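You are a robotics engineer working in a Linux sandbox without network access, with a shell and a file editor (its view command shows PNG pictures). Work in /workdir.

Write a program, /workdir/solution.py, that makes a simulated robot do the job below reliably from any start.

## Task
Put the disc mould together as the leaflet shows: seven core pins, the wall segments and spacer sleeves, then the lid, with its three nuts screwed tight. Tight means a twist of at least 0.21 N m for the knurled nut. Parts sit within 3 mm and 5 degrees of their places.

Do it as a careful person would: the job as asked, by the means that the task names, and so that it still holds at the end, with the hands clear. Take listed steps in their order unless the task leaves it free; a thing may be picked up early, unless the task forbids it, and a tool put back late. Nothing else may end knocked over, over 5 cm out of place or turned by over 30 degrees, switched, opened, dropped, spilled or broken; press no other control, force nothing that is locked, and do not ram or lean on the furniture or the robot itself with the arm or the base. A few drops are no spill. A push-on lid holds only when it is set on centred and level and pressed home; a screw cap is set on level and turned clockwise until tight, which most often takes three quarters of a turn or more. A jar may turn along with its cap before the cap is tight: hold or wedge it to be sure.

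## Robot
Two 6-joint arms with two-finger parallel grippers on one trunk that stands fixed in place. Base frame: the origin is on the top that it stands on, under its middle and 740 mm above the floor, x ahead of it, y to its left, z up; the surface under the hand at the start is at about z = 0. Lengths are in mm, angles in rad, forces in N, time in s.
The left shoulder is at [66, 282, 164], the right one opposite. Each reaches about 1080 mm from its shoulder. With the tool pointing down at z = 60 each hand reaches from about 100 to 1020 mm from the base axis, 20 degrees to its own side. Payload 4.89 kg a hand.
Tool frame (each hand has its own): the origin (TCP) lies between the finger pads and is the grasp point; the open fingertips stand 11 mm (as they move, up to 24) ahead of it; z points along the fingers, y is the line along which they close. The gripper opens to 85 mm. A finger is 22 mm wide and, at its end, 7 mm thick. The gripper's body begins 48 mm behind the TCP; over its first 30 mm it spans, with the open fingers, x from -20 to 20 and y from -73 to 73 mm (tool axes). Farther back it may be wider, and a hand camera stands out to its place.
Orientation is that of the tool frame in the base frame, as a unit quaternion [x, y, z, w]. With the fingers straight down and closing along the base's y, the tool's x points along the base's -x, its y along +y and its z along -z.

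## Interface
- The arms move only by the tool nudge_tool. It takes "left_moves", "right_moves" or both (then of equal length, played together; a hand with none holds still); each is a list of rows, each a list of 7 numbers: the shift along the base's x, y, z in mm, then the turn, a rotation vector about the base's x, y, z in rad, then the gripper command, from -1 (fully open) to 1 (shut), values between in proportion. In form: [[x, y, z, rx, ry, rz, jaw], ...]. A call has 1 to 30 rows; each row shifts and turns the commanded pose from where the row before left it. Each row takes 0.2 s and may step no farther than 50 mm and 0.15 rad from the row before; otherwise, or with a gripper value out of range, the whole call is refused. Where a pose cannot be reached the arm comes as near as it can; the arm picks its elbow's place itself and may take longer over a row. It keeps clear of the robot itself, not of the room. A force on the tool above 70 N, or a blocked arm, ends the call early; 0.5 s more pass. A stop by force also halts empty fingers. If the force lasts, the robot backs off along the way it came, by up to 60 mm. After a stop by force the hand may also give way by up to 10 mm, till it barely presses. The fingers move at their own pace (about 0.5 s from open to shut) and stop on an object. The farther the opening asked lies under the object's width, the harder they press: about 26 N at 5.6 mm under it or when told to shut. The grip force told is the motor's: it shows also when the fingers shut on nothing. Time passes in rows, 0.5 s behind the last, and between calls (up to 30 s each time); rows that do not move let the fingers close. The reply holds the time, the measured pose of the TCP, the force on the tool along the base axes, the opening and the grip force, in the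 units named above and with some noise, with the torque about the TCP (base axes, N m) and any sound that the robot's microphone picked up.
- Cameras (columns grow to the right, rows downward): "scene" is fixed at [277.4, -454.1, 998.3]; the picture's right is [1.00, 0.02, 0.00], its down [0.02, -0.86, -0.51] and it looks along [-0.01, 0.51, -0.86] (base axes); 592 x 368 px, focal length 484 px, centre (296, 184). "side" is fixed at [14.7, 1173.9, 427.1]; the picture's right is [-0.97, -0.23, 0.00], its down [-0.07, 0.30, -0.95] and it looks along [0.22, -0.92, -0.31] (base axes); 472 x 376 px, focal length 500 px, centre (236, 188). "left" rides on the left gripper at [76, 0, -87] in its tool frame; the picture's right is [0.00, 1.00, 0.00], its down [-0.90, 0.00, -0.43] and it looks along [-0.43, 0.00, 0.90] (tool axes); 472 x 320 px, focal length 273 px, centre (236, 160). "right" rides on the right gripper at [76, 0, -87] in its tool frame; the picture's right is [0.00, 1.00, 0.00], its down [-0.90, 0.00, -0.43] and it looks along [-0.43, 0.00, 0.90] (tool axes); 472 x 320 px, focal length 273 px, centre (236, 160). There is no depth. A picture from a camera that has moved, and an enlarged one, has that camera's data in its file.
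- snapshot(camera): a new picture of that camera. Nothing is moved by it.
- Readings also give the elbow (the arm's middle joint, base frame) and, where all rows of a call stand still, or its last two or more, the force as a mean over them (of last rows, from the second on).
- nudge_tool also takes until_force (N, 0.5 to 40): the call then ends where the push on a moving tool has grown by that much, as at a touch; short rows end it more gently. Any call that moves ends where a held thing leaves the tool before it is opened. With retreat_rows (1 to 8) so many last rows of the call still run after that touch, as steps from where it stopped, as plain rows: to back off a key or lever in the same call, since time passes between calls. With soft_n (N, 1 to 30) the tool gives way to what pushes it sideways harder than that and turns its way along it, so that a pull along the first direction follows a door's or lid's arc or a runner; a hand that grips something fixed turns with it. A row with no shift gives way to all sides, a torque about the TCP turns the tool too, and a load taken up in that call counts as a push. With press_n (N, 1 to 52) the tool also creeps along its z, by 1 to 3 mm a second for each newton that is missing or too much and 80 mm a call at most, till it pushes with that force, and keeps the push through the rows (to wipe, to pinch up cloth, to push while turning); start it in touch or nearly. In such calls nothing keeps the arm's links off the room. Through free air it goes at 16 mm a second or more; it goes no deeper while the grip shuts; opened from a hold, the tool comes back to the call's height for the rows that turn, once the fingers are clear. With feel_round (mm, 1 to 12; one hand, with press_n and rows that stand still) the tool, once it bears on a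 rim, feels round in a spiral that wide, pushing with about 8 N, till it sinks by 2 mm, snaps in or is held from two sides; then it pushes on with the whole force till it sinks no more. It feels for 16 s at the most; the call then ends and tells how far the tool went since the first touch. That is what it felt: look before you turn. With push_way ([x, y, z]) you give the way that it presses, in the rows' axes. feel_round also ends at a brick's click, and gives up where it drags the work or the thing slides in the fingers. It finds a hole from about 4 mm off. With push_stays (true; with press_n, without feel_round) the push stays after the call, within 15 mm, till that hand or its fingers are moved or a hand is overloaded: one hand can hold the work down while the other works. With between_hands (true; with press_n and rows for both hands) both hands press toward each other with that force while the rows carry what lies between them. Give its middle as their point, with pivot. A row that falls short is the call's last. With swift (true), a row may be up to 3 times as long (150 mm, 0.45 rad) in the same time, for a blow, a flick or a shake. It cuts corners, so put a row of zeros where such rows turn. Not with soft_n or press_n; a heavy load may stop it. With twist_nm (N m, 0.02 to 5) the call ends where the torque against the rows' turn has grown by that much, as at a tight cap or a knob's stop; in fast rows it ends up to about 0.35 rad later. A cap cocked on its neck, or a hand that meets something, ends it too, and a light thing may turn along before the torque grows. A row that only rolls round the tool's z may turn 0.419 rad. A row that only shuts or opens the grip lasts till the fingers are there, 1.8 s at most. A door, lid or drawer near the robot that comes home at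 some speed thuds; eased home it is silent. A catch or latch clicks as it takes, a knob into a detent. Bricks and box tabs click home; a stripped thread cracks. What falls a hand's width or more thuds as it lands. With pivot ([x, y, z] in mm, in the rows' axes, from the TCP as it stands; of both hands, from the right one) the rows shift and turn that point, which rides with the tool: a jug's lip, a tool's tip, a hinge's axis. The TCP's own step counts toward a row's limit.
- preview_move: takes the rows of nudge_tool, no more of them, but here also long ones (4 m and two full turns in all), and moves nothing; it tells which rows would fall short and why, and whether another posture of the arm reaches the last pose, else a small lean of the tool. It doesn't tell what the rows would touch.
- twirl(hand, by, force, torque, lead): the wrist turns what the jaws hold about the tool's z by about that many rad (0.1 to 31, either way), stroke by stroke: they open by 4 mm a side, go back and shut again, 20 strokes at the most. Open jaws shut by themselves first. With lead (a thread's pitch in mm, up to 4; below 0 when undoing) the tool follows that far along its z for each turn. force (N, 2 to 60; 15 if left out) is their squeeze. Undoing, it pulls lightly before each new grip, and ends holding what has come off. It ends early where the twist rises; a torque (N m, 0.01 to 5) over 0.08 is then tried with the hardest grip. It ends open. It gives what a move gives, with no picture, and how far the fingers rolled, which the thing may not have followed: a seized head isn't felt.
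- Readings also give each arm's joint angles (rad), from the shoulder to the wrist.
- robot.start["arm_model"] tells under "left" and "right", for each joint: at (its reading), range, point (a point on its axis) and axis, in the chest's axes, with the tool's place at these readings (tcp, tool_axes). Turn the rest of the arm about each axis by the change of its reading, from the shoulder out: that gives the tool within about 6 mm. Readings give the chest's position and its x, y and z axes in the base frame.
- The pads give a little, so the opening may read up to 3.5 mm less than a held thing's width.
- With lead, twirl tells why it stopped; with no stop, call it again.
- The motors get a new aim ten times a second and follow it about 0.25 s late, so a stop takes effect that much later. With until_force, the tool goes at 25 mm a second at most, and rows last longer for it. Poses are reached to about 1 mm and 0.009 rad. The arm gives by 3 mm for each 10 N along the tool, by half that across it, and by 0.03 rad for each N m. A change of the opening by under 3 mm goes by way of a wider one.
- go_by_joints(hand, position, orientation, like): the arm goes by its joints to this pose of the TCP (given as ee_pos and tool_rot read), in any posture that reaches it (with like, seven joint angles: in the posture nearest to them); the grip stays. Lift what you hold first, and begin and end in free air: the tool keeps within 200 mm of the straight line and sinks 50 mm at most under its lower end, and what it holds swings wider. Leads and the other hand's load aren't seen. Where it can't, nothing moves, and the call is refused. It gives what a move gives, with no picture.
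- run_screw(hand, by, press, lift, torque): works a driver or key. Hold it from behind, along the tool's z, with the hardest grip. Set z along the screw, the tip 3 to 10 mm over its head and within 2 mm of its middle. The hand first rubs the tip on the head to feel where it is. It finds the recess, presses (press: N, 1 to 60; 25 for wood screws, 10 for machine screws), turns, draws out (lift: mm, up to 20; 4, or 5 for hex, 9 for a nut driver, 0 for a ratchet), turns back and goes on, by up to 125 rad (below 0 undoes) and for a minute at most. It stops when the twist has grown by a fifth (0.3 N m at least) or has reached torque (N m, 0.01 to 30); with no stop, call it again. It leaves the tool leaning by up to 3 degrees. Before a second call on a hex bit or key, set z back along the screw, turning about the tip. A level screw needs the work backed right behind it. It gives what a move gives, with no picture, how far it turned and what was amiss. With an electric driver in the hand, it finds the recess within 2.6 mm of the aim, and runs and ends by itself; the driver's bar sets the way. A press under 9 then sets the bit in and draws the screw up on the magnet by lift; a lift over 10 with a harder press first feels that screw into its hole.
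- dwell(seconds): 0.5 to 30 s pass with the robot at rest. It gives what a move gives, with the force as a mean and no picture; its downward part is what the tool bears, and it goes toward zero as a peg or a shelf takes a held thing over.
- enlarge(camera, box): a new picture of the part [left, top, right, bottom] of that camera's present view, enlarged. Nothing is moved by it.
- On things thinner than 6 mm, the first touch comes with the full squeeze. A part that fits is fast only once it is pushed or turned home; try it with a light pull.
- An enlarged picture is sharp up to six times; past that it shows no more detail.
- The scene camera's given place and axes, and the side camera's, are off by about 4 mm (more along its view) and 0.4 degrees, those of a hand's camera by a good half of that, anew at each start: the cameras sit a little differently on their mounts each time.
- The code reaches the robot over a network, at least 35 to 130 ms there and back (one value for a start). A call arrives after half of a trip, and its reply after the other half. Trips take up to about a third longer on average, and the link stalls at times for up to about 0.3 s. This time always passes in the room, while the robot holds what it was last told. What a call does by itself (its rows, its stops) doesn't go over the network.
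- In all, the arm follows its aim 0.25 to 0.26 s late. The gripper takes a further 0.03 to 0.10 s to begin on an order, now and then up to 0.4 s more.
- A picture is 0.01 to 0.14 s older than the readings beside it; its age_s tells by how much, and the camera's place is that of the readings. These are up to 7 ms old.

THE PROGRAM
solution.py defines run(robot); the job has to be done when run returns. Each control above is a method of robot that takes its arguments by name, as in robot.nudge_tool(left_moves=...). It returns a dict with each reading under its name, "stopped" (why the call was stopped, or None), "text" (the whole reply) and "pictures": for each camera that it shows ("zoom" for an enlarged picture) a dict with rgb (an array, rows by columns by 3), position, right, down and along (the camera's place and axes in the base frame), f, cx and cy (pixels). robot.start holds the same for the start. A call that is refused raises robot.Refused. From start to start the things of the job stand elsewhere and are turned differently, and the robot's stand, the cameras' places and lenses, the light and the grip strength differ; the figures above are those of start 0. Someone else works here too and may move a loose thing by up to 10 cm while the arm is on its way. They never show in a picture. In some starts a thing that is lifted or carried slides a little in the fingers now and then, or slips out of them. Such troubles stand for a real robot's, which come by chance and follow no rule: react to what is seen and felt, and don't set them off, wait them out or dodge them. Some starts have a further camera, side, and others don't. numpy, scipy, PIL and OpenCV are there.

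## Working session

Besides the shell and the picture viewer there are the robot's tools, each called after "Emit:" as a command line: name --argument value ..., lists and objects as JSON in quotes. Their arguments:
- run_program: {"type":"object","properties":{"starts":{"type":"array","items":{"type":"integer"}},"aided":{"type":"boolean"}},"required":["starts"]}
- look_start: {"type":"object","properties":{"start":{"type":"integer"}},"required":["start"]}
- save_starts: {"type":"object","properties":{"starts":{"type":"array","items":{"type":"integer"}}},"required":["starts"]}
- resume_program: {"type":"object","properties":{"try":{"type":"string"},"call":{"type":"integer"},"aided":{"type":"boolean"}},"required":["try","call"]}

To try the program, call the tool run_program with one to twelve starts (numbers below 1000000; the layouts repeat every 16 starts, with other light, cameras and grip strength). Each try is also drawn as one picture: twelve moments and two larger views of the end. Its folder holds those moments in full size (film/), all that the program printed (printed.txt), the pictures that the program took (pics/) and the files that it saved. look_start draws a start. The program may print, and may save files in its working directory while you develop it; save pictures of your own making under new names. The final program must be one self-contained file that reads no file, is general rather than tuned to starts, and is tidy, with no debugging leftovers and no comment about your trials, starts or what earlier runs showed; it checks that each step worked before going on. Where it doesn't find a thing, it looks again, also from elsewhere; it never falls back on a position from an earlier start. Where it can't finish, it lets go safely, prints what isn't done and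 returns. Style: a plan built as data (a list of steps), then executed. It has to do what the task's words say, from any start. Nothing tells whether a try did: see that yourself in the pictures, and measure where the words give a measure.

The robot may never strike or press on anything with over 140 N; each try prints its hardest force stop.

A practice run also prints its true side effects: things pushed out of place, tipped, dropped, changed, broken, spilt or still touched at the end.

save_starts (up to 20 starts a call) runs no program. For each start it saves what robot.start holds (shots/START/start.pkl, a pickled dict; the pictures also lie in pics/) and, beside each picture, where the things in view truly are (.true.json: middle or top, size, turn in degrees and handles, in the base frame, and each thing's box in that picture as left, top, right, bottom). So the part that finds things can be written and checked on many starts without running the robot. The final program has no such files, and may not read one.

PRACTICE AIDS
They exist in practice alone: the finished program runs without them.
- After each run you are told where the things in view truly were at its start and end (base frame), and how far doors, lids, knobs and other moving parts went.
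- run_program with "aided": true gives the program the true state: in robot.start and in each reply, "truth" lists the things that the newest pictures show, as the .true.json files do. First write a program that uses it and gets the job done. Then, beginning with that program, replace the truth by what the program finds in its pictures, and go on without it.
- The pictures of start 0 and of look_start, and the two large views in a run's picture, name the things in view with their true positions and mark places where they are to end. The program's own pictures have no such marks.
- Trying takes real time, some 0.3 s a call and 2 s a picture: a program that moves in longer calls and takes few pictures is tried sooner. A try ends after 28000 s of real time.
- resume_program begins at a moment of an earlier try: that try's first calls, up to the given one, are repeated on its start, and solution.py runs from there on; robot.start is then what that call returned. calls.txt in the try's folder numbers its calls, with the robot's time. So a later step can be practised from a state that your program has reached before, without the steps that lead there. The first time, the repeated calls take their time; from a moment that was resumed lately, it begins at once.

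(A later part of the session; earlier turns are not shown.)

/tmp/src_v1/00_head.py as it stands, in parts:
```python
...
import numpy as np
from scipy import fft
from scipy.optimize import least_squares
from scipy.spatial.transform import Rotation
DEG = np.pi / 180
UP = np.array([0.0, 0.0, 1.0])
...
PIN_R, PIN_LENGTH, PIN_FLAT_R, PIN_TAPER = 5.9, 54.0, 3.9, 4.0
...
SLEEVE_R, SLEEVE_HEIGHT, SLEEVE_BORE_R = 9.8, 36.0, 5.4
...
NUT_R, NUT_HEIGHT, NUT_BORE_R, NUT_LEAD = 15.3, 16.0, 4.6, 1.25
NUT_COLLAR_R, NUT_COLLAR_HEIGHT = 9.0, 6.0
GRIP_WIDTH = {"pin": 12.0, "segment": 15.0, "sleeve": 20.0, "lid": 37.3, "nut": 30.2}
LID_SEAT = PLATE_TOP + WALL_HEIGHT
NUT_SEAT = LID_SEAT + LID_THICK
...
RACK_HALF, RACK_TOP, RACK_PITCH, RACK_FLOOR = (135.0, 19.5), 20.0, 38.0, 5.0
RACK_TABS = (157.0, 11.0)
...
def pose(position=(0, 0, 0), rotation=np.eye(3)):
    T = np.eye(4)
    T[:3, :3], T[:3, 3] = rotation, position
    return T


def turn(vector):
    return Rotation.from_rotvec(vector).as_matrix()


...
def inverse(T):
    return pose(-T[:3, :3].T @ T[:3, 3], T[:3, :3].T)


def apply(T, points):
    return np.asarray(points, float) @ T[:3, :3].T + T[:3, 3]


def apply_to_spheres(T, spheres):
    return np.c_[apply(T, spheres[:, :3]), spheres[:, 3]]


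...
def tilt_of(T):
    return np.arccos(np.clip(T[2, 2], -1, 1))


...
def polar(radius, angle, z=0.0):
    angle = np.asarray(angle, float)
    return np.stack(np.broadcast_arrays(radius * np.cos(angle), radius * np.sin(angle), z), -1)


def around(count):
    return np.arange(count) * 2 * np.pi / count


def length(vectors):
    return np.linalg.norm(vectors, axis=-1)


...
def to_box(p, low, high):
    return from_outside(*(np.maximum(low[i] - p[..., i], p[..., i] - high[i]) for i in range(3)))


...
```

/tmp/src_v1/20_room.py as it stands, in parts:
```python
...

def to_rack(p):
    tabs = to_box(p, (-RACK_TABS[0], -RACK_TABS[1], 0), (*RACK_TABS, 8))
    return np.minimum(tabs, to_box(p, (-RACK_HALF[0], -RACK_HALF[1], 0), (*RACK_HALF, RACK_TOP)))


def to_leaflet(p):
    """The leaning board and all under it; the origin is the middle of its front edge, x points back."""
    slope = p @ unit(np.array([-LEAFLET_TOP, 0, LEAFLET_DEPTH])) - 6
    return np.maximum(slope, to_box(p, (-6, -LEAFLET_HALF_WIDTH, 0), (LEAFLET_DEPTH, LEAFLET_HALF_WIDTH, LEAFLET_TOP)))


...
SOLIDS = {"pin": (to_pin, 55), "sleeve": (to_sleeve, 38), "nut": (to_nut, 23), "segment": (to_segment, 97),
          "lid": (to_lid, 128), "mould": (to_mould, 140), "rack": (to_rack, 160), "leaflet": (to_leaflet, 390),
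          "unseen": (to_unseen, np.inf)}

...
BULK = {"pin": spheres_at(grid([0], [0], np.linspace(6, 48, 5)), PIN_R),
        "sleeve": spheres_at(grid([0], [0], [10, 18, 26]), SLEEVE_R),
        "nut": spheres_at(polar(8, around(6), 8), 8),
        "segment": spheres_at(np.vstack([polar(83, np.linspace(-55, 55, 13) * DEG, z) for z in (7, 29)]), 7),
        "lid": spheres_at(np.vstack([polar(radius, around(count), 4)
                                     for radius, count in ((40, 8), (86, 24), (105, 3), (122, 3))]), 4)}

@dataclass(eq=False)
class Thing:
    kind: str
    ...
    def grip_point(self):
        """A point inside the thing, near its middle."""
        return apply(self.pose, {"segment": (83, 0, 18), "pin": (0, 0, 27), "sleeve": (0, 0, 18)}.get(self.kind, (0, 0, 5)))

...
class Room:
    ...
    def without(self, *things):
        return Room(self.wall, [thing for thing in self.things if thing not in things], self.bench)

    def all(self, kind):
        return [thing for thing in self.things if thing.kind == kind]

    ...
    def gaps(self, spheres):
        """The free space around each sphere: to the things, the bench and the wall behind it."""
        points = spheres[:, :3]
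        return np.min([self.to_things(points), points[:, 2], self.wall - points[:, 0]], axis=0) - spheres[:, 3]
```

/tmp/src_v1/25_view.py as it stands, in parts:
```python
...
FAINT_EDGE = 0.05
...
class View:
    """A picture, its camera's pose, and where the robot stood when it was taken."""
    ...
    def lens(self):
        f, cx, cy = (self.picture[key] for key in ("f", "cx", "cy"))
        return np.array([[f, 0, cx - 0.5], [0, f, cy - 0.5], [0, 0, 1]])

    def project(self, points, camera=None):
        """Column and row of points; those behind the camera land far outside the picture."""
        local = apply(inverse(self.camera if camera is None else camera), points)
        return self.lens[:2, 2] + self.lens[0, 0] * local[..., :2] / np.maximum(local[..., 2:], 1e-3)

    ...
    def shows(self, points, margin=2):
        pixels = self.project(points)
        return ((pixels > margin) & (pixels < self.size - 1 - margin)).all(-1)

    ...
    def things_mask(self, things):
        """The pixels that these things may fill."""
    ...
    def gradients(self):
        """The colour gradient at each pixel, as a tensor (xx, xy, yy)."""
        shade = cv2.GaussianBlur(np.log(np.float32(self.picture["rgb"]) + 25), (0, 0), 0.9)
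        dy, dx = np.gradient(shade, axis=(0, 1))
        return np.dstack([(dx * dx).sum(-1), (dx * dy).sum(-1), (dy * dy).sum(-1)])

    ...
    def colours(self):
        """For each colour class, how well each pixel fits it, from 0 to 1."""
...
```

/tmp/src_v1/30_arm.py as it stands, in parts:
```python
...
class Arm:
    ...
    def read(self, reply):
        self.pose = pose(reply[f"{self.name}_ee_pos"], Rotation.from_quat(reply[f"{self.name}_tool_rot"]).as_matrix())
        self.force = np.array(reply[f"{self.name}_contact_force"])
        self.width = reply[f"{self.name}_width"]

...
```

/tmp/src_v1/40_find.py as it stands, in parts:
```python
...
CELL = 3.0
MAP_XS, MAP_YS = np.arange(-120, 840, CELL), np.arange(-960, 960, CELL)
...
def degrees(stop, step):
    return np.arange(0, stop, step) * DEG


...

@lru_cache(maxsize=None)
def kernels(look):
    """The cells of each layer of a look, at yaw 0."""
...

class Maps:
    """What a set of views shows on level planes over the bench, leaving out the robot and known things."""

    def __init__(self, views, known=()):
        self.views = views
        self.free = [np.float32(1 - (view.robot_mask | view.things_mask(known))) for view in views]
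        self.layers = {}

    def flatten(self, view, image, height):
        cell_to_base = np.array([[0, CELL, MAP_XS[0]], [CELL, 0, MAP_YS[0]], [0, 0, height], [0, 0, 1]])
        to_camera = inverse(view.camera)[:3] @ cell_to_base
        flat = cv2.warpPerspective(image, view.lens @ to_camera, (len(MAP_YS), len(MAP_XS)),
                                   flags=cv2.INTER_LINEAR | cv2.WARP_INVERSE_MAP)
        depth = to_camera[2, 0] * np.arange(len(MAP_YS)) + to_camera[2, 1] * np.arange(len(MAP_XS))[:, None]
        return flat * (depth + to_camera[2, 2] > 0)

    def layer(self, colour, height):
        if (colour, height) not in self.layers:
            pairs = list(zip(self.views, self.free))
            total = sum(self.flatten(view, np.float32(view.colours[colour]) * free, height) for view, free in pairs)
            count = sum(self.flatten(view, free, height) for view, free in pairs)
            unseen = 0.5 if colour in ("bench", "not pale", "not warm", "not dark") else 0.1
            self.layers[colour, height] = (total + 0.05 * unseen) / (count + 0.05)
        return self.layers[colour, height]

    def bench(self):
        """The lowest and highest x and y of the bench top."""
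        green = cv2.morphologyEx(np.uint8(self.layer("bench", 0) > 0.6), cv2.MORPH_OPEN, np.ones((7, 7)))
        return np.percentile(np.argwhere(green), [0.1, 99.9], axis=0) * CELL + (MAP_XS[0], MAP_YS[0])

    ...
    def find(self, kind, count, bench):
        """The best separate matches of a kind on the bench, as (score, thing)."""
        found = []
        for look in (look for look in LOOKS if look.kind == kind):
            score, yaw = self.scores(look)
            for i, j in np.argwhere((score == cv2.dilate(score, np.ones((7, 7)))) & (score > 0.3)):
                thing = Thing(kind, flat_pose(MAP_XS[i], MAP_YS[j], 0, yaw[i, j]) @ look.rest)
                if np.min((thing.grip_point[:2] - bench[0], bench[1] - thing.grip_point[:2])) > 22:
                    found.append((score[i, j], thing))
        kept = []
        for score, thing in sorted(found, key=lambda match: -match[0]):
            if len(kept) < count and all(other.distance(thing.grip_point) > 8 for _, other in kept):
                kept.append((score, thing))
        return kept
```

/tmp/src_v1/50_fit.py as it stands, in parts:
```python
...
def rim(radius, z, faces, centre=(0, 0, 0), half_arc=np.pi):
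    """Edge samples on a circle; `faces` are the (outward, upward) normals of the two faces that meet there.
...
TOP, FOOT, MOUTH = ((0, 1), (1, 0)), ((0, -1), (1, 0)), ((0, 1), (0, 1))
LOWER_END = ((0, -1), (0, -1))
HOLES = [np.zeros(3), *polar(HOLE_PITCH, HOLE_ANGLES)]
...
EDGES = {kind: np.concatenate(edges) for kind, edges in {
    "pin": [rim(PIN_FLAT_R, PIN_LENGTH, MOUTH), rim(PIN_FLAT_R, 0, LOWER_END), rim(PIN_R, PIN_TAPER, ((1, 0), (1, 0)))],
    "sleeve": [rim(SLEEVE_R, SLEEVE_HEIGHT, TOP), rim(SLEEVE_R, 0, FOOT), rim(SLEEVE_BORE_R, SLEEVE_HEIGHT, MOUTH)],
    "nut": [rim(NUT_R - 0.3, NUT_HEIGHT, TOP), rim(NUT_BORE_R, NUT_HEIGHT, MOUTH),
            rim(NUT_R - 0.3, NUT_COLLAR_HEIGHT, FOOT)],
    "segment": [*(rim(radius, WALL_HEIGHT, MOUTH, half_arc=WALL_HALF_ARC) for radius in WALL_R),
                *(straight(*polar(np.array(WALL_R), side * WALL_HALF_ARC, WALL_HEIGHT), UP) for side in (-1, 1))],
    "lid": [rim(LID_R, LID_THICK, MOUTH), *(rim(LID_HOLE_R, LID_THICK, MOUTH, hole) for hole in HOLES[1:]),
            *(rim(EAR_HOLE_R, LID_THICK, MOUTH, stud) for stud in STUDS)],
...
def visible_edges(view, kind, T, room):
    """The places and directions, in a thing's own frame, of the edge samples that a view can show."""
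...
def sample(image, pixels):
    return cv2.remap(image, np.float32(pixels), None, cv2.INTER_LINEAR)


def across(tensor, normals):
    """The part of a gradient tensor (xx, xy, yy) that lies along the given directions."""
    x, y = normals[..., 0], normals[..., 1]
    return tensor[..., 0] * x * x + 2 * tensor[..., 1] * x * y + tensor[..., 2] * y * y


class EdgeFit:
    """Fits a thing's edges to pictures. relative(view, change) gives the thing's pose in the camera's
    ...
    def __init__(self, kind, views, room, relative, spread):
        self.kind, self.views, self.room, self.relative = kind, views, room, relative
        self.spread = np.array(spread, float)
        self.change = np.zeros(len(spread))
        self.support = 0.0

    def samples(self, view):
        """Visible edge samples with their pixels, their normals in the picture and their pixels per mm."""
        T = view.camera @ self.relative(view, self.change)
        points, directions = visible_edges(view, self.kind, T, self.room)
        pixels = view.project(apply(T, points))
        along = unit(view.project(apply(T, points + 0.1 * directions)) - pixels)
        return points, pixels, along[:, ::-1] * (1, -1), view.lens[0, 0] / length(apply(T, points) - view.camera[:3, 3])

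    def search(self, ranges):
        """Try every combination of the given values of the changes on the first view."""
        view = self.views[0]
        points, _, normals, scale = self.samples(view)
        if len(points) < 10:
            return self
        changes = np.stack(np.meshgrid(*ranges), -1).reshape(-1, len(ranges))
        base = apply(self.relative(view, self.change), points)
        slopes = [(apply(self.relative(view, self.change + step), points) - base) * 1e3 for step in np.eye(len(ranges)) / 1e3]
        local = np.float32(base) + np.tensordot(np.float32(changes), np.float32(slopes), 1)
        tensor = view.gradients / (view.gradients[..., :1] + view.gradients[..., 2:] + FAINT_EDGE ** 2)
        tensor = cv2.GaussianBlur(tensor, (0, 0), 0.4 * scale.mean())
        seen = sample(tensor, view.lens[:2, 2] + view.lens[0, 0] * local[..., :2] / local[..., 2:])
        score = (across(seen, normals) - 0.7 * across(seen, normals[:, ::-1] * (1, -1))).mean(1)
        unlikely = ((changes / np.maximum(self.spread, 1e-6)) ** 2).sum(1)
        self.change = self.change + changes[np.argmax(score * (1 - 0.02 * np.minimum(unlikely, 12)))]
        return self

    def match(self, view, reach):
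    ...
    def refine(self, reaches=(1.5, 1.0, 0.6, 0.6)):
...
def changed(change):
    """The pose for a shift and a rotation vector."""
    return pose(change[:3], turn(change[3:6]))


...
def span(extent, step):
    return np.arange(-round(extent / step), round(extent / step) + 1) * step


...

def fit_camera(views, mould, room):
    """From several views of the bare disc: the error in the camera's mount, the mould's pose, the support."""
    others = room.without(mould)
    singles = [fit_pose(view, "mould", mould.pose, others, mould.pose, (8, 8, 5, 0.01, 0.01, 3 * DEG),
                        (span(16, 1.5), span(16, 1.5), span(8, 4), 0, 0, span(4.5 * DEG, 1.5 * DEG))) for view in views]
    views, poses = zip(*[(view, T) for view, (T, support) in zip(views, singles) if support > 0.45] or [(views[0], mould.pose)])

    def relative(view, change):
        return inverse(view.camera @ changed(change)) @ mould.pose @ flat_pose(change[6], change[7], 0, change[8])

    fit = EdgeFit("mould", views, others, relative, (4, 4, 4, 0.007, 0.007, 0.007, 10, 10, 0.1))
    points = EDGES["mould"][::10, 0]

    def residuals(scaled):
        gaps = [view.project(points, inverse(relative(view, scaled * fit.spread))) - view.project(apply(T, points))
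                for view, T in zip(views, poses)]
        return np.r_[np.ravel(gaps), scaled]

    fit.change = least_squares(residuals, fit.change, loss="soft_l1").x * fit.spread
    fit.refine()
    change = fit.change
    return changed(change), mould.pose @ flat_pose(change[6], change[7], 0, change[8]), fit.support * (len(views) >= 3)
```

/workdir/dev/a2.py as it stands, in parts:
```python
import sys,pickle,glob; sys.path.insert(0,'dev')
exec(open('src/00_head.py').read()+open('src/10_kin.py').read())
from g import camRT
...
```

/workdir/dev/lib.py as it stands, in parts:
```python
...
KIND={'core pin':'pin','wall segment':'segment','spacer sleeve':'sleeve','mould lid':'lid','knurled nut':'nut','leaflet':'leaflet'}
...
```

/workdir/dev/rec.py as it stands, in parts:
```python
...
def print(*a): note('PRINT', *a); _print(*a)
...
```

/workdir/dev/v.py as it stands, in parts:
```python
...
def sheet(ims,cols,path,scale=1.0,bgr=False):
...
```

```bash
cd /workdir && python - <<'E'
import re
def sub(f,a,b,n=1):
    s=open(f).read(); assert s.count(a)>=1,(f,a); open(f,'w').write(s.replace(a,b) if n==0 else s.replace(a,b,n))
sub('src/00_head.py','from scipy import fft\n','from scipy import fft, ndimage\n')
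sub('src/00_head.py','LID_SEAT = PLATE','''SMALL_PARTS = ("pin", "sleeve", "nut")
UPRIGHT = 8 * DEG
LID_SEAT = PLATE''')
# room
sub('src/20_room.py','''@dataclass(eq=False)
class Thing:''','''MIDDLE = {"pin": UP * PIN_LENGTH / 2, "sleeve": UP * SLEEVE_HEIGHT / 2, "nut": UP * NUT_HEIGHT / 2, "segment": polar(83, 0, 18)}


def upended(kind, T):
    """The pose of a small part after it is turned end for end."""
    return T @ pose(2 * MIDDLE[kind], turn((np.pi, 0, 0)))


@dataclass(eq=False)
class Thing:''')
sub('src/20_room.py','''apply(self.pose, {"segment": (83, 0, 18), "pin": (0, 0, 27), "sleeve": (0, 0, 18)}.get(self.kind, (0, 0, 5)))''','''apply(self.pose, MIDDLE.get(self.kind, 5 * UP))

    @property
    def fallen(self):
        return tilt_of(self.pose) > UPRIGHT''')
# maps
sub('src/40_find.py','''    def layer(self, colour, height):
        if (colour, height) not in self.layers:
            pairs = list(zip(self.views, self.free))
            total = sum(self.flatten(view, np.float32(view.colours[colour]) * free, height) for view, free in pairs)
            count = sum(self.flatten(view, free, height) for view, free in pairs)
            unseen = 0.5 if colour in ("bench", "not pale", "not warm", "not dark") else 0.1
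            self.layers[colour, height] = (total + 0.05 * unseen) / (count + 0.05)
        return self.layers[colour, height]
''','''    def votes(self, colour, height):
        """For each cell of a level: how many views show it in a colour, and how many show it at all."""
        pairs = list(zip(self.views, self.free))
        return (sum(self.flatten(view, np.float32(view.colours[colour]) * free, height) for view, free in pairs),
                sum(self.flatten(view, free, height) for view, free in pairs))

    def layer(self, colour, height):
        if (colour, height) not in self.layers:
            total, count = self.votes(colour, height)
            unseen = 0.5 if colour in ("bench", "not pale", "not warm", "not dark") else 0.1
            self.layers[colour, height] = (total + 0.05 * unseen) / (count + 0.05)
        return self.layers[colour, height]
''')
sub('src/40_find.py','''                if np.min((thing.grip_point[:2] - bench[0], bench[1] - thing.grip_point[:2])) > 22:''','''                if from_edge(bench, thing.grip_point) > 22:''')
sub('src/40_find.py','''class Maps:''','''def from_edge(bench, points):
    """How far inside the bench top's edges points lie."""
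    return np.minimum(points[..., :2] - bench[0], bench[1] - points[..., :2]).min(-1)


class Maps:''')
sub('src/40_find.py','''@lru_cache(maxsize=None)
def kernels''','''SPOT_COLOURS = {"pin": "pale", "sleeve": "dark", "nut": "warm"}


@lru_cache(maxsize=None)
def kernels''')
open('src/40_find.py','a').write('''
    def spots(self, kind, bench):
        """Points over the bench where the views agree on a small patch of a kind's colour, as (score, point)."""
        heights = np.arange(-15, 80, CELL)
        volume = np.zeros((len(MAP_XS), len(MAP_YS), len(heights)), np.float32)
        for level in np.flatnonzero(heights > 0):
            total, count = self.votes(SPOT_COLOURS[kind], heights[level])
            volume[..., level] = (total / (count + 0.5)) ** 3
        score = ndimage.gaussian_filter(volume, 7 / CELL) - 1.5 * ndimage.gaussian_filter(volume, np.array([20, 20, 7]) / CELL)
        peaks = np.argwhere((score == ndimage.maximum_filter(score, 11)) & (score > 0.01))
        points = peaks * CELL + (MAP_XS[0], MAP_YS[0], heights[0])
        return sorted(((score[tuple(peak)], point) for peak, point in zip(peaks, points) if from_edge(bench, point) > 0),
                      key=lambda spot: -spot[0])
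''')
# fit
sub('src/50_fit.py','''        """Try every combination of the given values of the changes on the first view."""
        view = self.views[0]
        points, _, normals, scale = self.samples(view)
        if len(points) < 10:
            return self
        changes = np.stack(np.meshgrid(*ranges), -1).reshape(-1, len(ranges))
        base = apply(self.relative(view, self.change), points)
        slopes = [(apply(self.relative(view, self.change + step), points) - base) * 1e3 for step in np.eye(len(ranges)) / 1e3]
        local = np.float32(base) + np.tensordot(np.float32(changes), np.float32(slopes), 1)
        tensor = view.gradients / (view.gradients[..., :1] + view.gradients[..., 2:] + FAINT_EDGE ** 2)
        tensor = cv2.GaussianBlur(tensor, (0, 0), 0.4 * scale.mean())
        seen = sample(tensor, view.lens[:2, 2] + view.lens[0, 0] * local[..., :2] / local[..., 2:])
        score = (across(seen, normals) - 0.7 * across(seen, normals[:, ::-1] * (1, -1))).mean(1)
        unlikely = ((changes / np.maximum(self.spread, 1e-6)) ** 2).sum(1)
        self.change = self.change + changes[np.argmax(score * (1 - 0.02 * np.minimum(unlikely, 12)))]
        return self
''','''        """Try every combination of the given values of the changes; edges count up to about `blur` mm off."""
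        changes = np.stack(np.meshgrid(*ranges), -1).reshape(-1, len(ranges))
        score = np.zeros(len(changes))
        for view in self.views:
            points, _, normals, scale = self.samples(view)
            if len(points) >= 10:
                base, *nudged = [apply(self.relative(view, self.change + step), points)
                                 for step in (0, *np.eye(len(ranges)) / 1e3)]
                local = np.float32(base) + np.tensordot(np.float32(changes), np.float32((nudged - base) * 1e3), 1)
                pixels = np.float32(view.lens[:2, 2]) + np.float32(view.lens[0, 0]) * local[..., :2] / local[..., 2:]
                seen, normals = sample(edge_map(view, round(2 * blur * scale.mean() + 0.5) / 2), pixels), np.float32(normals)
                score += (across(seen, normals) - 0.7 * across(seen, normals[:, ::-1] * np.float32((1, -1)))).mean(1)
        unlikely = ((changes / np.maximum(self.spread, 1e-6)) ** 2).sum(1)
        score *= 1 - 0.02 * np.minimum(unlikely, 12)
        self.change, self.promise = self.change + changes[np.argmax(score)], score.max()
        return self
''')
sub('src/50_fit.py','def search(self, ranges):','def search(self, ranges, blur=0.4):')
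sub('src/50_fit.py','        self.support = 0.0\n','        self.promise = self.support = 0.0\n')
sub('src/50_fit.py','''def across(tensor''','''@lru_cache(maxsize=16)
def edge_map(view, blur):
    """The gradient tensor with all clear edges made equally strong, and blurred."""
    strength = view.gradients[..., :1] + view.gradients[..., 2:] + FAINT_EDGE ** 2
    return cv2.GaussianBlur(view.gradients / strength, (0, 0), blur)


def across(tensor''')
sub('src/50_fit.py','''    "pin": [rim(PIN_FLAT_R, PIN_LENGTH, MOUTH), rim(PIN_FLAT_R, 0, LOWER_END), rim(PIN_R, PIN_TAPER, ((1, 0), (1, 0)))],
    "sleeve": [rim(SLEEVE_R, SLEEVE_HEIGHT, TOP), rim(SLEEVE_R, 0, FOOT), rim(SLEEVE_BORE_R, SLEEVE_HEIGHT, MOUTH)],
    "nut": [rim(NUT_R - 0.3, NUT_HEIGHT, TOP), rim(NUT_BORE_R, NUT_HEIGHT, MOUTH),
            rim(NUT_R - 0.3, NUT_COLLAR_HEIGHT, FOOT)],
''','''    "pin": [rim(PIN_FLAT_R, PIN_LENGTH, MOUTH), rim(PIN_FLAT_R, 0, LOWER_END),
            rim(PIN_R, PIN_TAPER, SIDE), rim(PIN_R, PIN_LENGTH - PIN_TAPER, SIDE)],
    "sleeve": [rim(SLEEVE_R, SLEEVE_HEIGHT, TOP), rim(SLEEVE_BORE_R, SLEEVE_HEIGHT, MOUTH),
               rim(SLEEVE_R, 0, FOOT), rim(SLEEVE_BORE_R, 0, LOWER_END)],
    "nut": [rim(NUT_R - 0.3, NUT_HEIGHT, TOP), rim(NUT_BORE_R, NUT_HEIGHT, MOUTH), rim(NUT_R - 0.3, NUT_COLLAR_HEIGHT, FOOT),
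            rim(NUT_COLLAR_R, 0, FOOT), rim(NUT_BORE_R, 0, LOWER_END)],
''')
sub('src/50_fit.py','LOWER_END = ((0, -1), (0, -1))','LOWER_END, SIDE = ((0, -1), (0, -1)), ((1, 0), (1, 0))')
sub('src/50_fit.py','''def fit_camera(''','''def fit_freely(views, kind, point, room):
    """A small part's pose, whichever way it lies near a point, and its support in the views."""
    fits = []
    for tilt in degrees(181 if kind == "nut" else 91, 10):
        for yaw in around(max(1, round(30 * np.sin(tilt)))):
            def relative(view, change, tipped=turn(polar(tilt, yaw))):
                return inverse(view.camera) @ pose(point + change[:3], turn(change[3:]) @ tipped) @ pose(-MIDDLE[kind])

            fit = EdgeFit(kind, views, Room(np.inf), relative, (15, 15, 15, 0.2, 0.2, 0.2))
            fits.append(fit.search((span(15, 3), span(15, 3), span(12, 3), 0, 0, 0), blur=1.2))
    found = [(None, 0.0)]
    for fit in sorted(fits, key=lambda fit: -fit.promise)[:8]:
        fit.room = room
        fit.refine((3, 2.5, 2, 1.5, 1, 0.8))
        T = views[0].camera @ fit.relative(views[0], fit.change)
        if room.without(*room.all("rack"), *room.all("mould")).gaps(apply_to_spheres(T, BULK[kind])).min() > -4:
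            found.append((T, fit.support))
    return max(found, key=lambda option: option[1])


def fit_camera(''')
E
cat > dev/d1.py <<'E'
# offline: spots + fit_freely on the recorded drops
from lib import *
import sys
NAME={v:k for k,v in KIND.items()}
def cases(starts=(4,6,8,13,21,23),kinds=SMALL_PARTS):
    for s in starts:
        rec=pickle.load(open(f'/workdir/runs/013_start{s}/log.pkl','rb'))
        groups={}
        for r in rec:
            if 'dropped' in r and r['dropped'][0] in kinds: groups.setdefault((r['dropped'][0],)+tuple(r['dropped'][1]),[]).append(r)
        extra=[]
        for key,g in groups.items():
            kind,near=g[0]['dropped']
            room=Room(g[0]['wall'],[Thing(*t) for t in g[0]['things']])
            ts=[t for r in g for t in r['truth'] or [] if t['name']==NAME[kind]]
            known=[t.grip_point for t in room.all(kind)]
            loose=[]
            for t in ts:
                c=np.array(t['centre'],float)
                if all(length(c-k)>9 for k in known) and all(length(c-l[0])>3 for l in loose): loose.append((c,t['tilt']))
            yield s,kind,near,room,[View(**r['view']) for r in g[0::2]],[View(**r['view']) for r in g[1::2]],loose
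if __name__=='__main__':
    for s,kind,near,room,wide,close,loose in cases():
        t=time.time()
        known=room.without(*room.all('rack')).things if kind=='pin' else room.things
        sp=Maps(wide,known).spots(kind,np.array([[-65,-900],[room.wall,900]]))
        out=[]
        for sc,p in sp[:5]:
            d=[(length(p-c),tl) for c,tl in loose]; m=min(d) if d else (999,0)
            out.append(f'{sc:.3f}'+(f'*[{m[0]:.0f}mm,t{m[1]}]' if m[0]<30 else f'({p[0]:.0f},{p[1]:.0f},{p[2]:.0f})'))
        print(s,kind,len(wide),len(loose),' '.join(out),f'{time.time()-t:.1f}s',flush=True)
E
python dev/d1.py
```

```text
4 pin 3 1 0.168(255,-54,12) 0.130*[11mm,t90] 0.105(-12,-54,78) 0.080(15,-246,78) 0.065(15,-189,78) 2.8s
4 pin 3 2 0.188(255,-345,12) 0.109*[13mm,t90] 0.107*[12mm,t90] 0.098(306,-603,78) 0.070(312,-639,51) 1.5s
4 pin 3 3 0.124*[10mm,t90] 0.108(255,-345,12) 0.090(-51,-267,15) 0.085(18,-270,78) 0.079(255,-54,12) 1.8s
4 sleeve 3 1 0.132*[12mm,t0] 0.084(48,-39,39) 0.082(342,276,12) 0.049(348,-93,15) 0.036(324,-84,78) 1.6s
4 sleeve 3 2 0.227*[18mm,t90] 0.113(270,-39,78) 0.106(237,-507,78) 0.101(330,-510,78) 0.090(306,-594,12) 1.8s
6 pin 3 1 0.122(255,-294,15) 0.111(-18,-51,78) 0.108(258,-3,12) 0.104(-63,-30,39) 0.074(261,-144,78) 1.6s
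6 pin 3 2 0.203(255,-3,12) 0.152*[5mm,t90] 0.086(-12,-48,78) 0.070(261,-144,78) 0.068(-54,-195,78) 1.7s
6 pin 3 3 0.219(255,-297,12) 0.132*[5mm,t90] 0.123(255,-132,78) 0.067(258,-255,78) 0.054(384,-543,78) 1.5s
6 nut 3 1 0.246*[14mm,t0] 1.5s
6 nut 2 2 0.056*[12mm,t0] 0.050*[29mm,t0] 1.6s
6 nut 2 3 0.190*[24mm,t0] 0.163*[16mm,t90] 0.118(243,222,78) 0.071(429,282,78) 0.065(297,297,78) 1.3s
8 pin 3 1 0.219(255,-543,15) 0.070(255,-255,12) 0.069(6,-522,78) 0.057(21,-558,78) 0.056(273,-282,72) 1.9s
8 pin 2 2 0.097(255,-546,12) 0.077(255,-255,12) 0.044*[25mm,t0] 0.043(-30,-267,78) 0.032*[21mm,t43] 1.3s
8 pin 1 3 0.089(261,-543,18) 0.085(261,-258,21) 0.075(276,-513,78) 0.068*[9mm,t90] 0.067*[24mm,t90] 1.3s
8 nut 3 1 0.258*[14mm,t180] 1.4s
8 nut 3 2 0.226*[14mm,t0] 0.122*[12mm,t180] 0.083(108,78,78) 0.016(180,522,78) 0.015(75,204,12) 2.0s
8 nut 3 5 0.229*[14mm,t0] 0.151*[12mm,t180] 0.113(126,45,78) 0.025(84,57,78) 0.010(-45,345,78) 1.4s
13 pin 3 1 0.129(255,-57,15) 0.066(255,-345,18) 0.053(-18,-60,78) 0.052*[22mm,t35] 0.046(18,-267,78) 2.0s
13 pin 3 2 0.219(255,-54,12) 0.061*[25mm,t0] 0.052(18,-258,78) 0.049(-54,-264,12) 0.033(315,-174,12) 1.6s
13 pin 3 3 0.230(255,-345,15) 0.070*[25mm,t0] 0.055*[28mm,t0] 0.045(186,-522,78) 0.044(168,-600,15) 2.1s
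13 sleeve 3 1 0.202*[2mm,t0] 0.047(24,51,15) 0.039(57,-12,18) 0.034(66,-21,78) 0.029(216,201,9) 1.7s
13 sleeve 3 2 0.283*[4mm,t0] 0.127(744,-249,78) 0.123(744,-216,78) 0.117(744,-321,78) 0.115(744,-381,78) 2.4s
13 nut 3 1 0.103*[10mm,t180] 1.6s
13 nut 2 2 0.066*[17mm,t180] 0.065(240,75,78) 0.061*[14mm,t0] 0.040*[26mm,t0] 0.028(402,273,78) 2.0s
13 nut 3 2 0.169*[20mm,t180] 0.105*[15mm,t0] 0.090(378,246,78) 0.090(222,216,39) 0.028(204,60,78) 1.5s
21 pin 3 1 0.190(255,-156,15) 0.052*[25mm,t0] 0.034(318,-276,9) 0.031(-9,-60,78) 0.018(249,-438,30) 1.9s
21 pin 3 2 0.124(255,-156,15) 0.076(255,-447,15) 0.062*[25mm,t0] 0.051*[25mm,t0] 0.026(318,-276,9) 1.6s
21 pin 3 3 0.181(255,-444,15) 0.115*[5mm,t90] 0.071(252,-156,12) 0.045*[25mm,t0] 0.025(204,-609,78) 2.0s
21 sleeve 3 2 0.230*[4mm,t0] 0.166*[9mm,t0] 0.100(279,-621,78) 0.097(657,-696,12) 0.096(624,-624,78) 1.4s
23 pin 3 1 0.217(255,-57,15) 0.090(-48,-60,78) 0.078*[25mm,t0] 0.041(-6,-63,78) 0.039(18,-81,78) 1.9s
23 pin 3 2 0.137*[9mm,t90] 0.124(258,-57,15) 0.095(-27,-60,78) 0.080(252,-345,15) 0.075*[25mm,t0] 1.5s
23 pin 3 3 0.208(255,-345,15) 0.140*[8mm,t90] 0.078*[25mm,t0] 0.071(255,-249,78) 0.068(258,-57,12) 1.9s
23 sleeve 3 1 0.083*[11mm,t0] 0.080*[18mm,t0] 0.061(411,-366,15) 0.024(375,-36,15) 0.022(369,-39,39) 1.5s
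23 sleeve 3 2 0.224*[24mm,t90] 0.121*[1mm,t0] 0.072(42,93,18) 0.060(222,-222,15) 0.053(48,36,15) 1.8s
23 nut 3 1 0.211*[15mm,t0] 0.121(261,201,78) 1.8s
23 nut 3 2 0.259*[14mm,t180] 0.191*[18mm,t0] 1.9s
```

```bash
cd /workdir && cat > dev/d2.py <<'E'
from d1 import *
ims=[]
for s,kind,near,room,wide,close,loose in cases((8,13,4),('pin',)):
    if (s,len(loose)) in ((8,3),(13,1),(4,2)):
        print(s,loose)
        v=close[0]
        known=room.without(*room.all('rack')).things
        m=v.things_mask(known)|v.robot_mask
        ims.append(v.picture['rgb'])
        c=v.colours
        ims.append(np.uint8(255*np.dstack([c['pale'],c['not bench']*c['not warm'],m*0.6])))
        ims.append(wide[0].picture['rgb'])
sheet(ims,3,'/tmp/a.png',1)
E
cd dev && python d2.py
```

```text
8 [(array([ 255., -362.,   32.]), 0), (array([ 179., -374.,    6.]), 90), (array([ 268., -421.,   26.]), 90)]
13 [(array([ 247., -191.,   38.]), 35)]
4 [(array([ 360., -122.,    6.]), 90), (array([ 312., -395.,    6.]), 90)]
```

View /tmp/a.png

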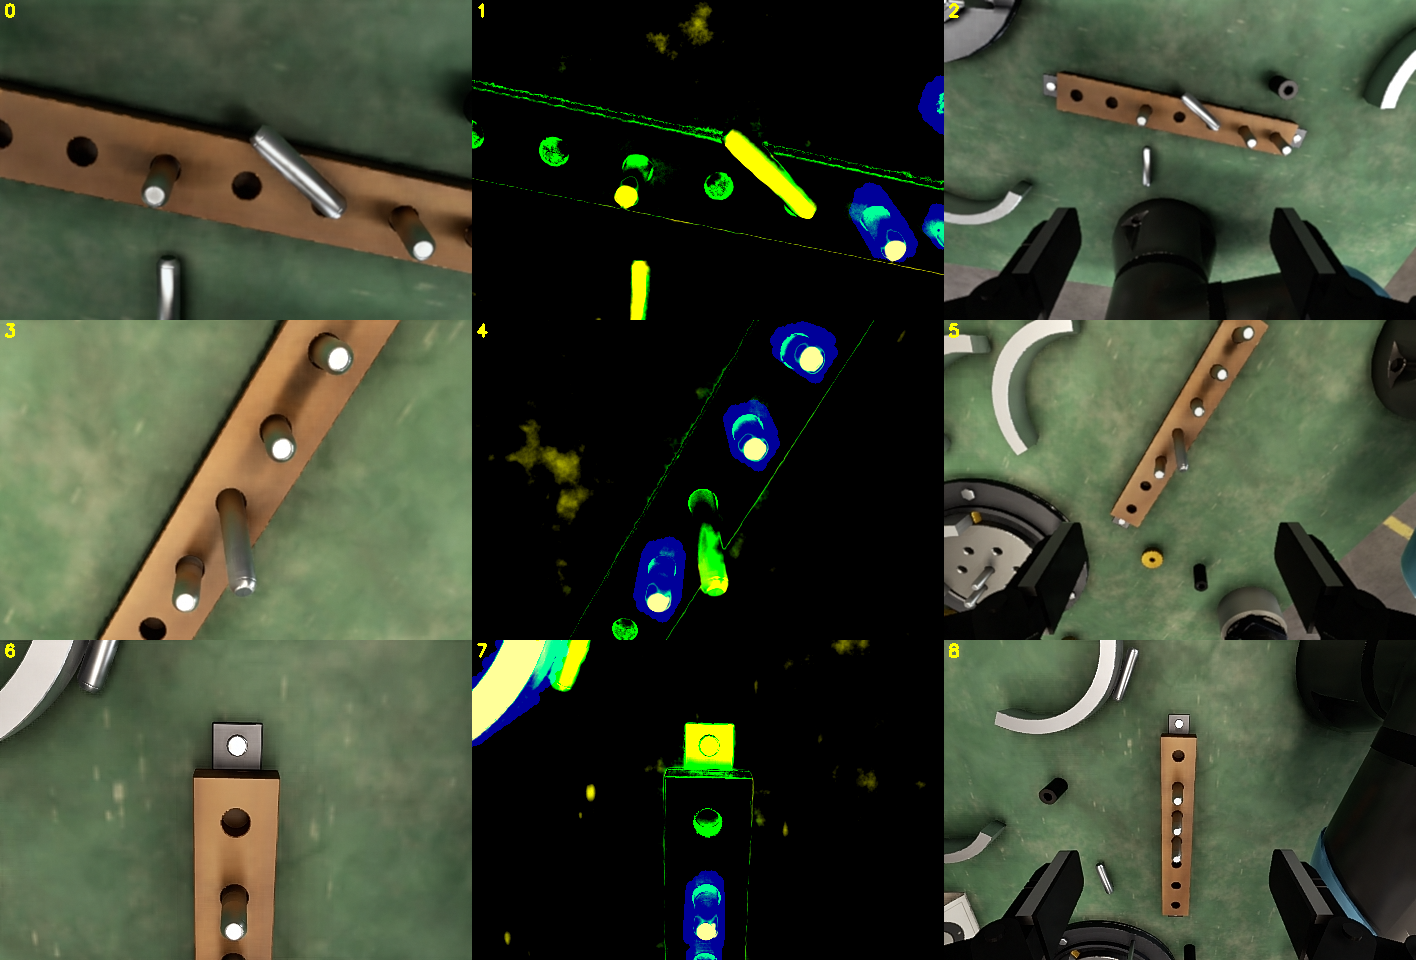

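```bash
cd /workdir && cat > dev/ed.py <<'E'
def sub(f,a,b,n=1):
    f='/workdir/src/'+f
    s=open(f).read(); assert s.count(a)>=1,(f,a); open(f,'w').write(s.replace(a,b) if n==0 else s.replace(a,b,n))
def cut(f,start,end,new):
    """replace from the line that starts with `start` up to (not including) `end`"""
    f='/workdir/src/'+f
    s=open(f).read(); i=s.index(start); j=s.index(end,i+1) if end else len(s); open(f,'w').write(s[:i]+new+s[j:])
E
cd dev && python - <<'E'
from ed import *
cut('20_room.py','def to_rack','def to_leaflet','''def to_rack_tabs(p):
    return to_box(np.abs(p), (RACK_HALF[0], -RACK_TABS[1], 0), (*RACK_TABS, 10))


def to_rack(p):
    return np.minimum(to_rack_tabs(p), to_box(p, (-RACK_HALF[0], -RACK_HALF[1], 0), (*RACK_HALF, RACK_TOP)))


''')
sub('20_room.py','''"rack": (to_rack, 160), "leaflet": (to_leaflet, 390),
          "unseen"''','''"rack": (to_rack, 160), "rack tabs": (to_rack_tabs, 160),
          "leaflet": (to_leaflet, 390), "unseen"''')
cut('40_find.py','    def spots',None,'''    def spots(self, kind, bench):
        """Points over the bench where the views agree on a small patch of a kind's colour, as (score, point)."""
        heights = np.arange(-30, 105, CELL)
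        volume = np.dstack([np.float32(total / (count + 0.5)) ** 3
                            for total, count in (self.votes(SPOT_COLOURS[kind], height) for height in heights)])
        score = ndimage.gaussian_filter(volume, 7 / CELL) - 1.5 * ndimage.gaussian_filter(volume, np.array([20, 20, 7]) / CELL)
        peaks = np.argwhere((score == ndimage.maximum_filter(score, 9)) & (score > 0.01))
        points = peaks * CELL + (MAP_XS[0], MAP_YS[0], heights[0])
        return sorted(((score[tuple(peak)], point) for peak, point in zip(peaks, points)
                       if from_edge(bench, point) > 0 and -15 < point[2] < 90), key=lambda spot: -spot[0])
''')
cut('50_fit.py','def fit_freely','def fit_camera','''def fit_freely(views, kind, point, room):
    """A small part's pose, whichever way it lies at a point, and its support in the views."""
    fits, middle = [], MIDDLE[kind]
    for tilt in degrees(181 if kind == "nut" else 91, 10):
        for yaw in around(max(1, round(30 * np.sin(tilt)))):
            def relative(view, change, tipped=pose(point, turn(polar(tilt, yaw)))):
                return inverse(view.camera) @ tipped @ changed(change) @ pose(-middle)

            fit = EdgeFit(kind, views, Room(np.inf), relative, (20, 20, 40, 0.2, 0.2, 0))
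            fits.append(fit.search((span(12, 3), span(12, 3), span(middle[2] + 6, 3), 0, 0, 0), blur=1.2))
    found = [(None, 0.0)]
    for fit in sorted(fits, key=lambda fit: -fit.promise)[:8]:
        fit.room = room
        fit.refine((3, 2.5, 2, 1.5, 1, 0.8))
        T = views[0].camera @ fit.relative(views[0], fit.change)
        if room.without(*room.all("rack"), *room.all("mould")).gaps(apply_to_spheres(T, BULK[kind])).min() > -4:
            found.append((T, fit.support))
    return max(found, key=lambda option: option[1])


''')
E
python - <<'E'
s=open('d1.py').read()
s=s[:s.index("if __name__")]+'''if __name__=='__main__':
    for s,kind,near,room,wide,close,loose in cases(eval(sys.argv[1])):
        if len(wide)<2: continue
        t=time.time()
        known=[Thing('rack tabs',t.pose) if t.kind=='rack' and kind=='pin' else t for t in room.things]
        sp=Maps(wide,known).spots(kind,np.array([[-65,-900],[room.wall,900]]))
        out=[]
        for sc,p in sp[:4]:
            d=[(length(p-c),tl,c) for c,tl in loose]; m=min(d,key=lambda x:x[0]) if d else (999,0)
            out.append(f'{sc:.3f}'+(f'*[{m[0]:.0f}mm,t{m[1]}]' if m[0]<32 else f'({p[0]:.0f},{p[1]:.0f},{p[2]:.0f})'))
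            if len(sys.argv)>2 and all(v.shows(p,50) for v in close):
                T,sup=fit_freely(close,kind,p,room)
                out[-1]+=f'>{sup:.2f}'+('' if T is None else f' t{tilt_of(T)/DEG:.0f} e{np.round(Thing(kind,T).grip_point-m[2]).astype(int).tolist() if m[0]<32 else ""}')
        print(s,kind,len(wide),len(loose),' | '.join(out),f'{time.time()-t:.0f}s',flush=True)
'''
open('d1.py','w').write(s)
E
export OMP_NUM_THREADS=1 OPENBLAS_NUM_THREADS=1; (python d1.py '(4,6,8)' fit > /tmp/o1 2>&1 & python d1.py '(13,21,23)' fit > /tmp/o2 2>&1; wait); cat /tmp/o1 /tmp/o2
```

```text
4 pin 3 1 0.141*[10mm,t90] | 0.072(318,-174,0)>0.23 t97 e | 0.025(153,18,3) | 0.020(126,36,-3) 13s
4 pin 3 2 0.119*[15mm,t90] | 0.070(309,-606,72) | 0.070(312,-639,51) | 0.069(315,-672,30) 4s
4 pin 3 3 0.089(-51,-267,15) | 0.078*[15mm,t90] | 0.064(318,-174,0) | 0.046*[25mm,t0]>0.77 t5 e[-1, 3, 0] 10s
4 sleeve 3 1 0.163*[27mm,t0]>0.84 t1 e[1, 1, 1] | 0.132*[12mm,t0]>0.85 t0 e[1, 1, 1] | 0.091(345,288,-3) | 0.084(48,-39,39) 20s
4 sleeve 3 2 0.227*[18mm,t90]>0.72 t90 e[1, 0, 1] | 0.110(261,-21,57) | 0.083(438,-339,-3) | 0.081(510,-213,3) 10s
6 pin 3 1 0.104(-63,-30,39) | 0.063*[25mm,t0]>0.82 t1 e[1, 1, 0] | 0.062(300,-393,3) | 0.037(3,-246,66) 12s
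6 pin 3 2 0.152*[5mm,t90]>0.35 t59 e[5, -2, 6] | 0.060*[25mm,t0] | 0.035(150,75,-6) | 0.031(18,-225,75) 15s
6 pin 3 3 0.132*[5mm,t90] | 0.065(192,-348,0) | 0.064*[28mm,t0]>0.78 t1 e[1, 1, -1] | 0.057(300,-399,-6) 14s
6 nut 3 1 0.247*[14mm,t0]>0.71 t5 e[1, 2, 0] 15s
6 nut 2 2 0.079*[17mm,t0]>0.83 t2 e[1, 1, 1] | 0.050*[29mm,t0]>0.80 t3 e[1, 1, 1] 19s
6 nut 2 3 0.190*[24mm,t0] | 0.163*[16mm,t90] 4s
8 pin 3 1 0.065(321,-375,-3) | 0.036(78,-576,0) | 0.029(-54,-609,12) | 0.028(-36,-597,27) 4s
8 pin 2 2 0.044*[25mm,t0]>0.74 t4 e[-2, -1, 0] | 0.032*[21mm,t43]>0.63 t43 e[0, -2, -2] | 0.028(-42,-264,66) | 0.028(-18,-270,81) 18s
8 nut 3 1 0.258*[14mm,t180]>0.81 t180 e[1, 0, 1] 16s
8 nut 3 2 0.227*[12mm,t0]>0.66 t6 e[0, 1, -1] | 0.124*[12mm,t180] | 0.116*[23mm,t180] | 0.016(75,204,12) 17s
8 nut 3 5 0.229*[14mm,t0] | 0.154*[6mm,t180] | 0.107(126,48,78) 4s
13 pin 3 1 0.052*[22mm,t35]>0.65 t36 e[0, 0, 0] | 0.044(-54,-36,48) | 0.043(-9,-66,81) | 0.039(318,-177,0) 13s
13 pin 3 2 0.061*[25mm,t0]>0.75 t5 e[0, -2, -1] | 0.044(321,-177,-3) | 0.041*[22mm,t35]>0.64 t36 e[0, 0, -1] | 0.027(-39,-192,39) 20s
13 pin 3 3 0.070*[25mm,t0]>0.75 t5 e[0, -2, 0] | 0.055*[28mm,t0] | 0.045*[20mm,t35] | 0.029(300,-450,-3) 12s
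13 sleeve 3 1 0.205*[6mm,t0]>0.73 t0 e[0, 0, 1] | 0.046(69,-21,87) | 0.039(57,-12,18) | 0.036(219,207,0) 10s
13 sleeve 3 2 0.292*[15mm,t0]>0.77 t0 e[0, 0, 1] | 0.098(723,-588,24) | 0.085(525,-126,12) | 0.045(630,-543,78) 12s
13 nut 3 1 0.107*[8mm,t180]>0.59 t1 e[0, 0, -4] 18s
13 nut 2 2 0.106*[18mm,t0]>0.79 t2 e[0, 0, 0] | 0.040*[26mm,t0]>0.81 t3 e[0, 0, 0] 20s
13 nut 3 2 0.169*[16mm,t180] | 0.090(222,216,39)>0.82 t4 e 16s
21 pin 3 1 0.052*[25mm,t0]>0.78 t3 e[0, -2, -1] | 0.050(318,-276,0) 13s
21 pin 3 2 0.062*[25mm,t0]>0.84 t2 e[0, -1, -1] | 0.051*[25mm,t0] | 0.039(321,-276,-3) 15s
21 pin 3 3 0.115*[11mm,t90]>0.73 t11 e[-12, 21, 5] | 0.045*[25mm,t0] | 0.042*[25mm,t8] | 0.037(318,-276,-3) 14s
21 sleeve 3 2 0.254*[27mm,t0]>0.78 t0 e[0, 0, 1] | 0.182*[15mm,t0] | 0.083(375,-663,42) | 0.081(366,-687,21) 13s
23 pin 3 1 0.078*[25mm,t0]>0.77 t5 e[2, -2, -1] | 0.035(-63,-42,6) | 0.032(-45,-195,33) | 0.025(-36,-231,54) 13s
23 pin 3 2 0.137*[9mm,t90]>0.35 t89 e[2, 2, -10] | 0.075*[25mm,t0] | 0.029(-54,-207,51) | 0.011(129,-522,57) 12s
23 pin 3 3 0.140*[8mm,t90]>0.46 t71 e[16, -21, -8] | 0.078*[25mm,t0] | 0.062*[28mm,t0]>0.73 t3 e[1, -1, -1] | 0.018(192,-399,-3) 22s
23 sleeve 3 1 0.080*[18mm,t0]>0.62 t0 e[1, -1, 0] | 0.026(381,-33,-6) | 0.025(375,-36,12) | 0.022(369,-39,39) 14s
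23 sleeve 3 2 0.224*[24mm,t90]>0.59 t92 e[0, 0, 0] | 0.123*[10mm,t0] | 0.062(225,-222,9) | 0.055(12,-51,0) 17s
23 nut 3 1 0.211*[13mm,t0]>0.71 t2 e[1, 0, -1] 13s
23 nut 3 2 0.259*[14mm,t180]>0.00 | 0.191*[18mm,t0] 12s
```

```bash
cd /workdir/dev && cat > d3.py <<'E'
from d1 import *
ims=[]
def overlay(v,kind,T,room,half=40):
    c=Thing(kind,T).grip_point
    pts,_=visible_edges(v,kind,T,room)
    p=v.project(c); h=half*v.picture['f']/length(v.camera[:3,3]-c); k=170/h
    M=np.array([[k,0,170-p[0]*k],[0,k,170-p[1]*k]])
    im=cv2.warpAffine(np.uint8(255*(v.picture['rgb']/255.)**0.7),M,(340,340),flags=cv2.INTER_CUBIC)
    for q in (v.project(apply(T,pts))-p)*k+170: cv2.circle(im,tuple(np.round(q).astype(int)),1,(255,0,0),-1)
    return im
if __name__=='__main__':
  for s,kind,near,room,wide,close,loose in cases((6,23),('pin',)):
    if len(loose)==2:
        c=[l[0] for l in loose if l[1]==90][0]
        T,sup=fit_freely(close,kind,c,room); print(s,c,Thing(kind,T).grip_point,tilt_of(T)/DEG,sup)
        ims+=[overlay(v,kind,T,room) for v in close]
  sheet(ims,3,'/tmp/a.png',1)
E
python d3.py
```

```text
6 [251. -92.  26.] [256.24 -93.1   25.38] 80.74381305628373 0.3767005916441703
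23 [ 238. -216.   26.] [ 239.27 -212.89   24.98] 98.61149004995937 0.34491945910157606
```

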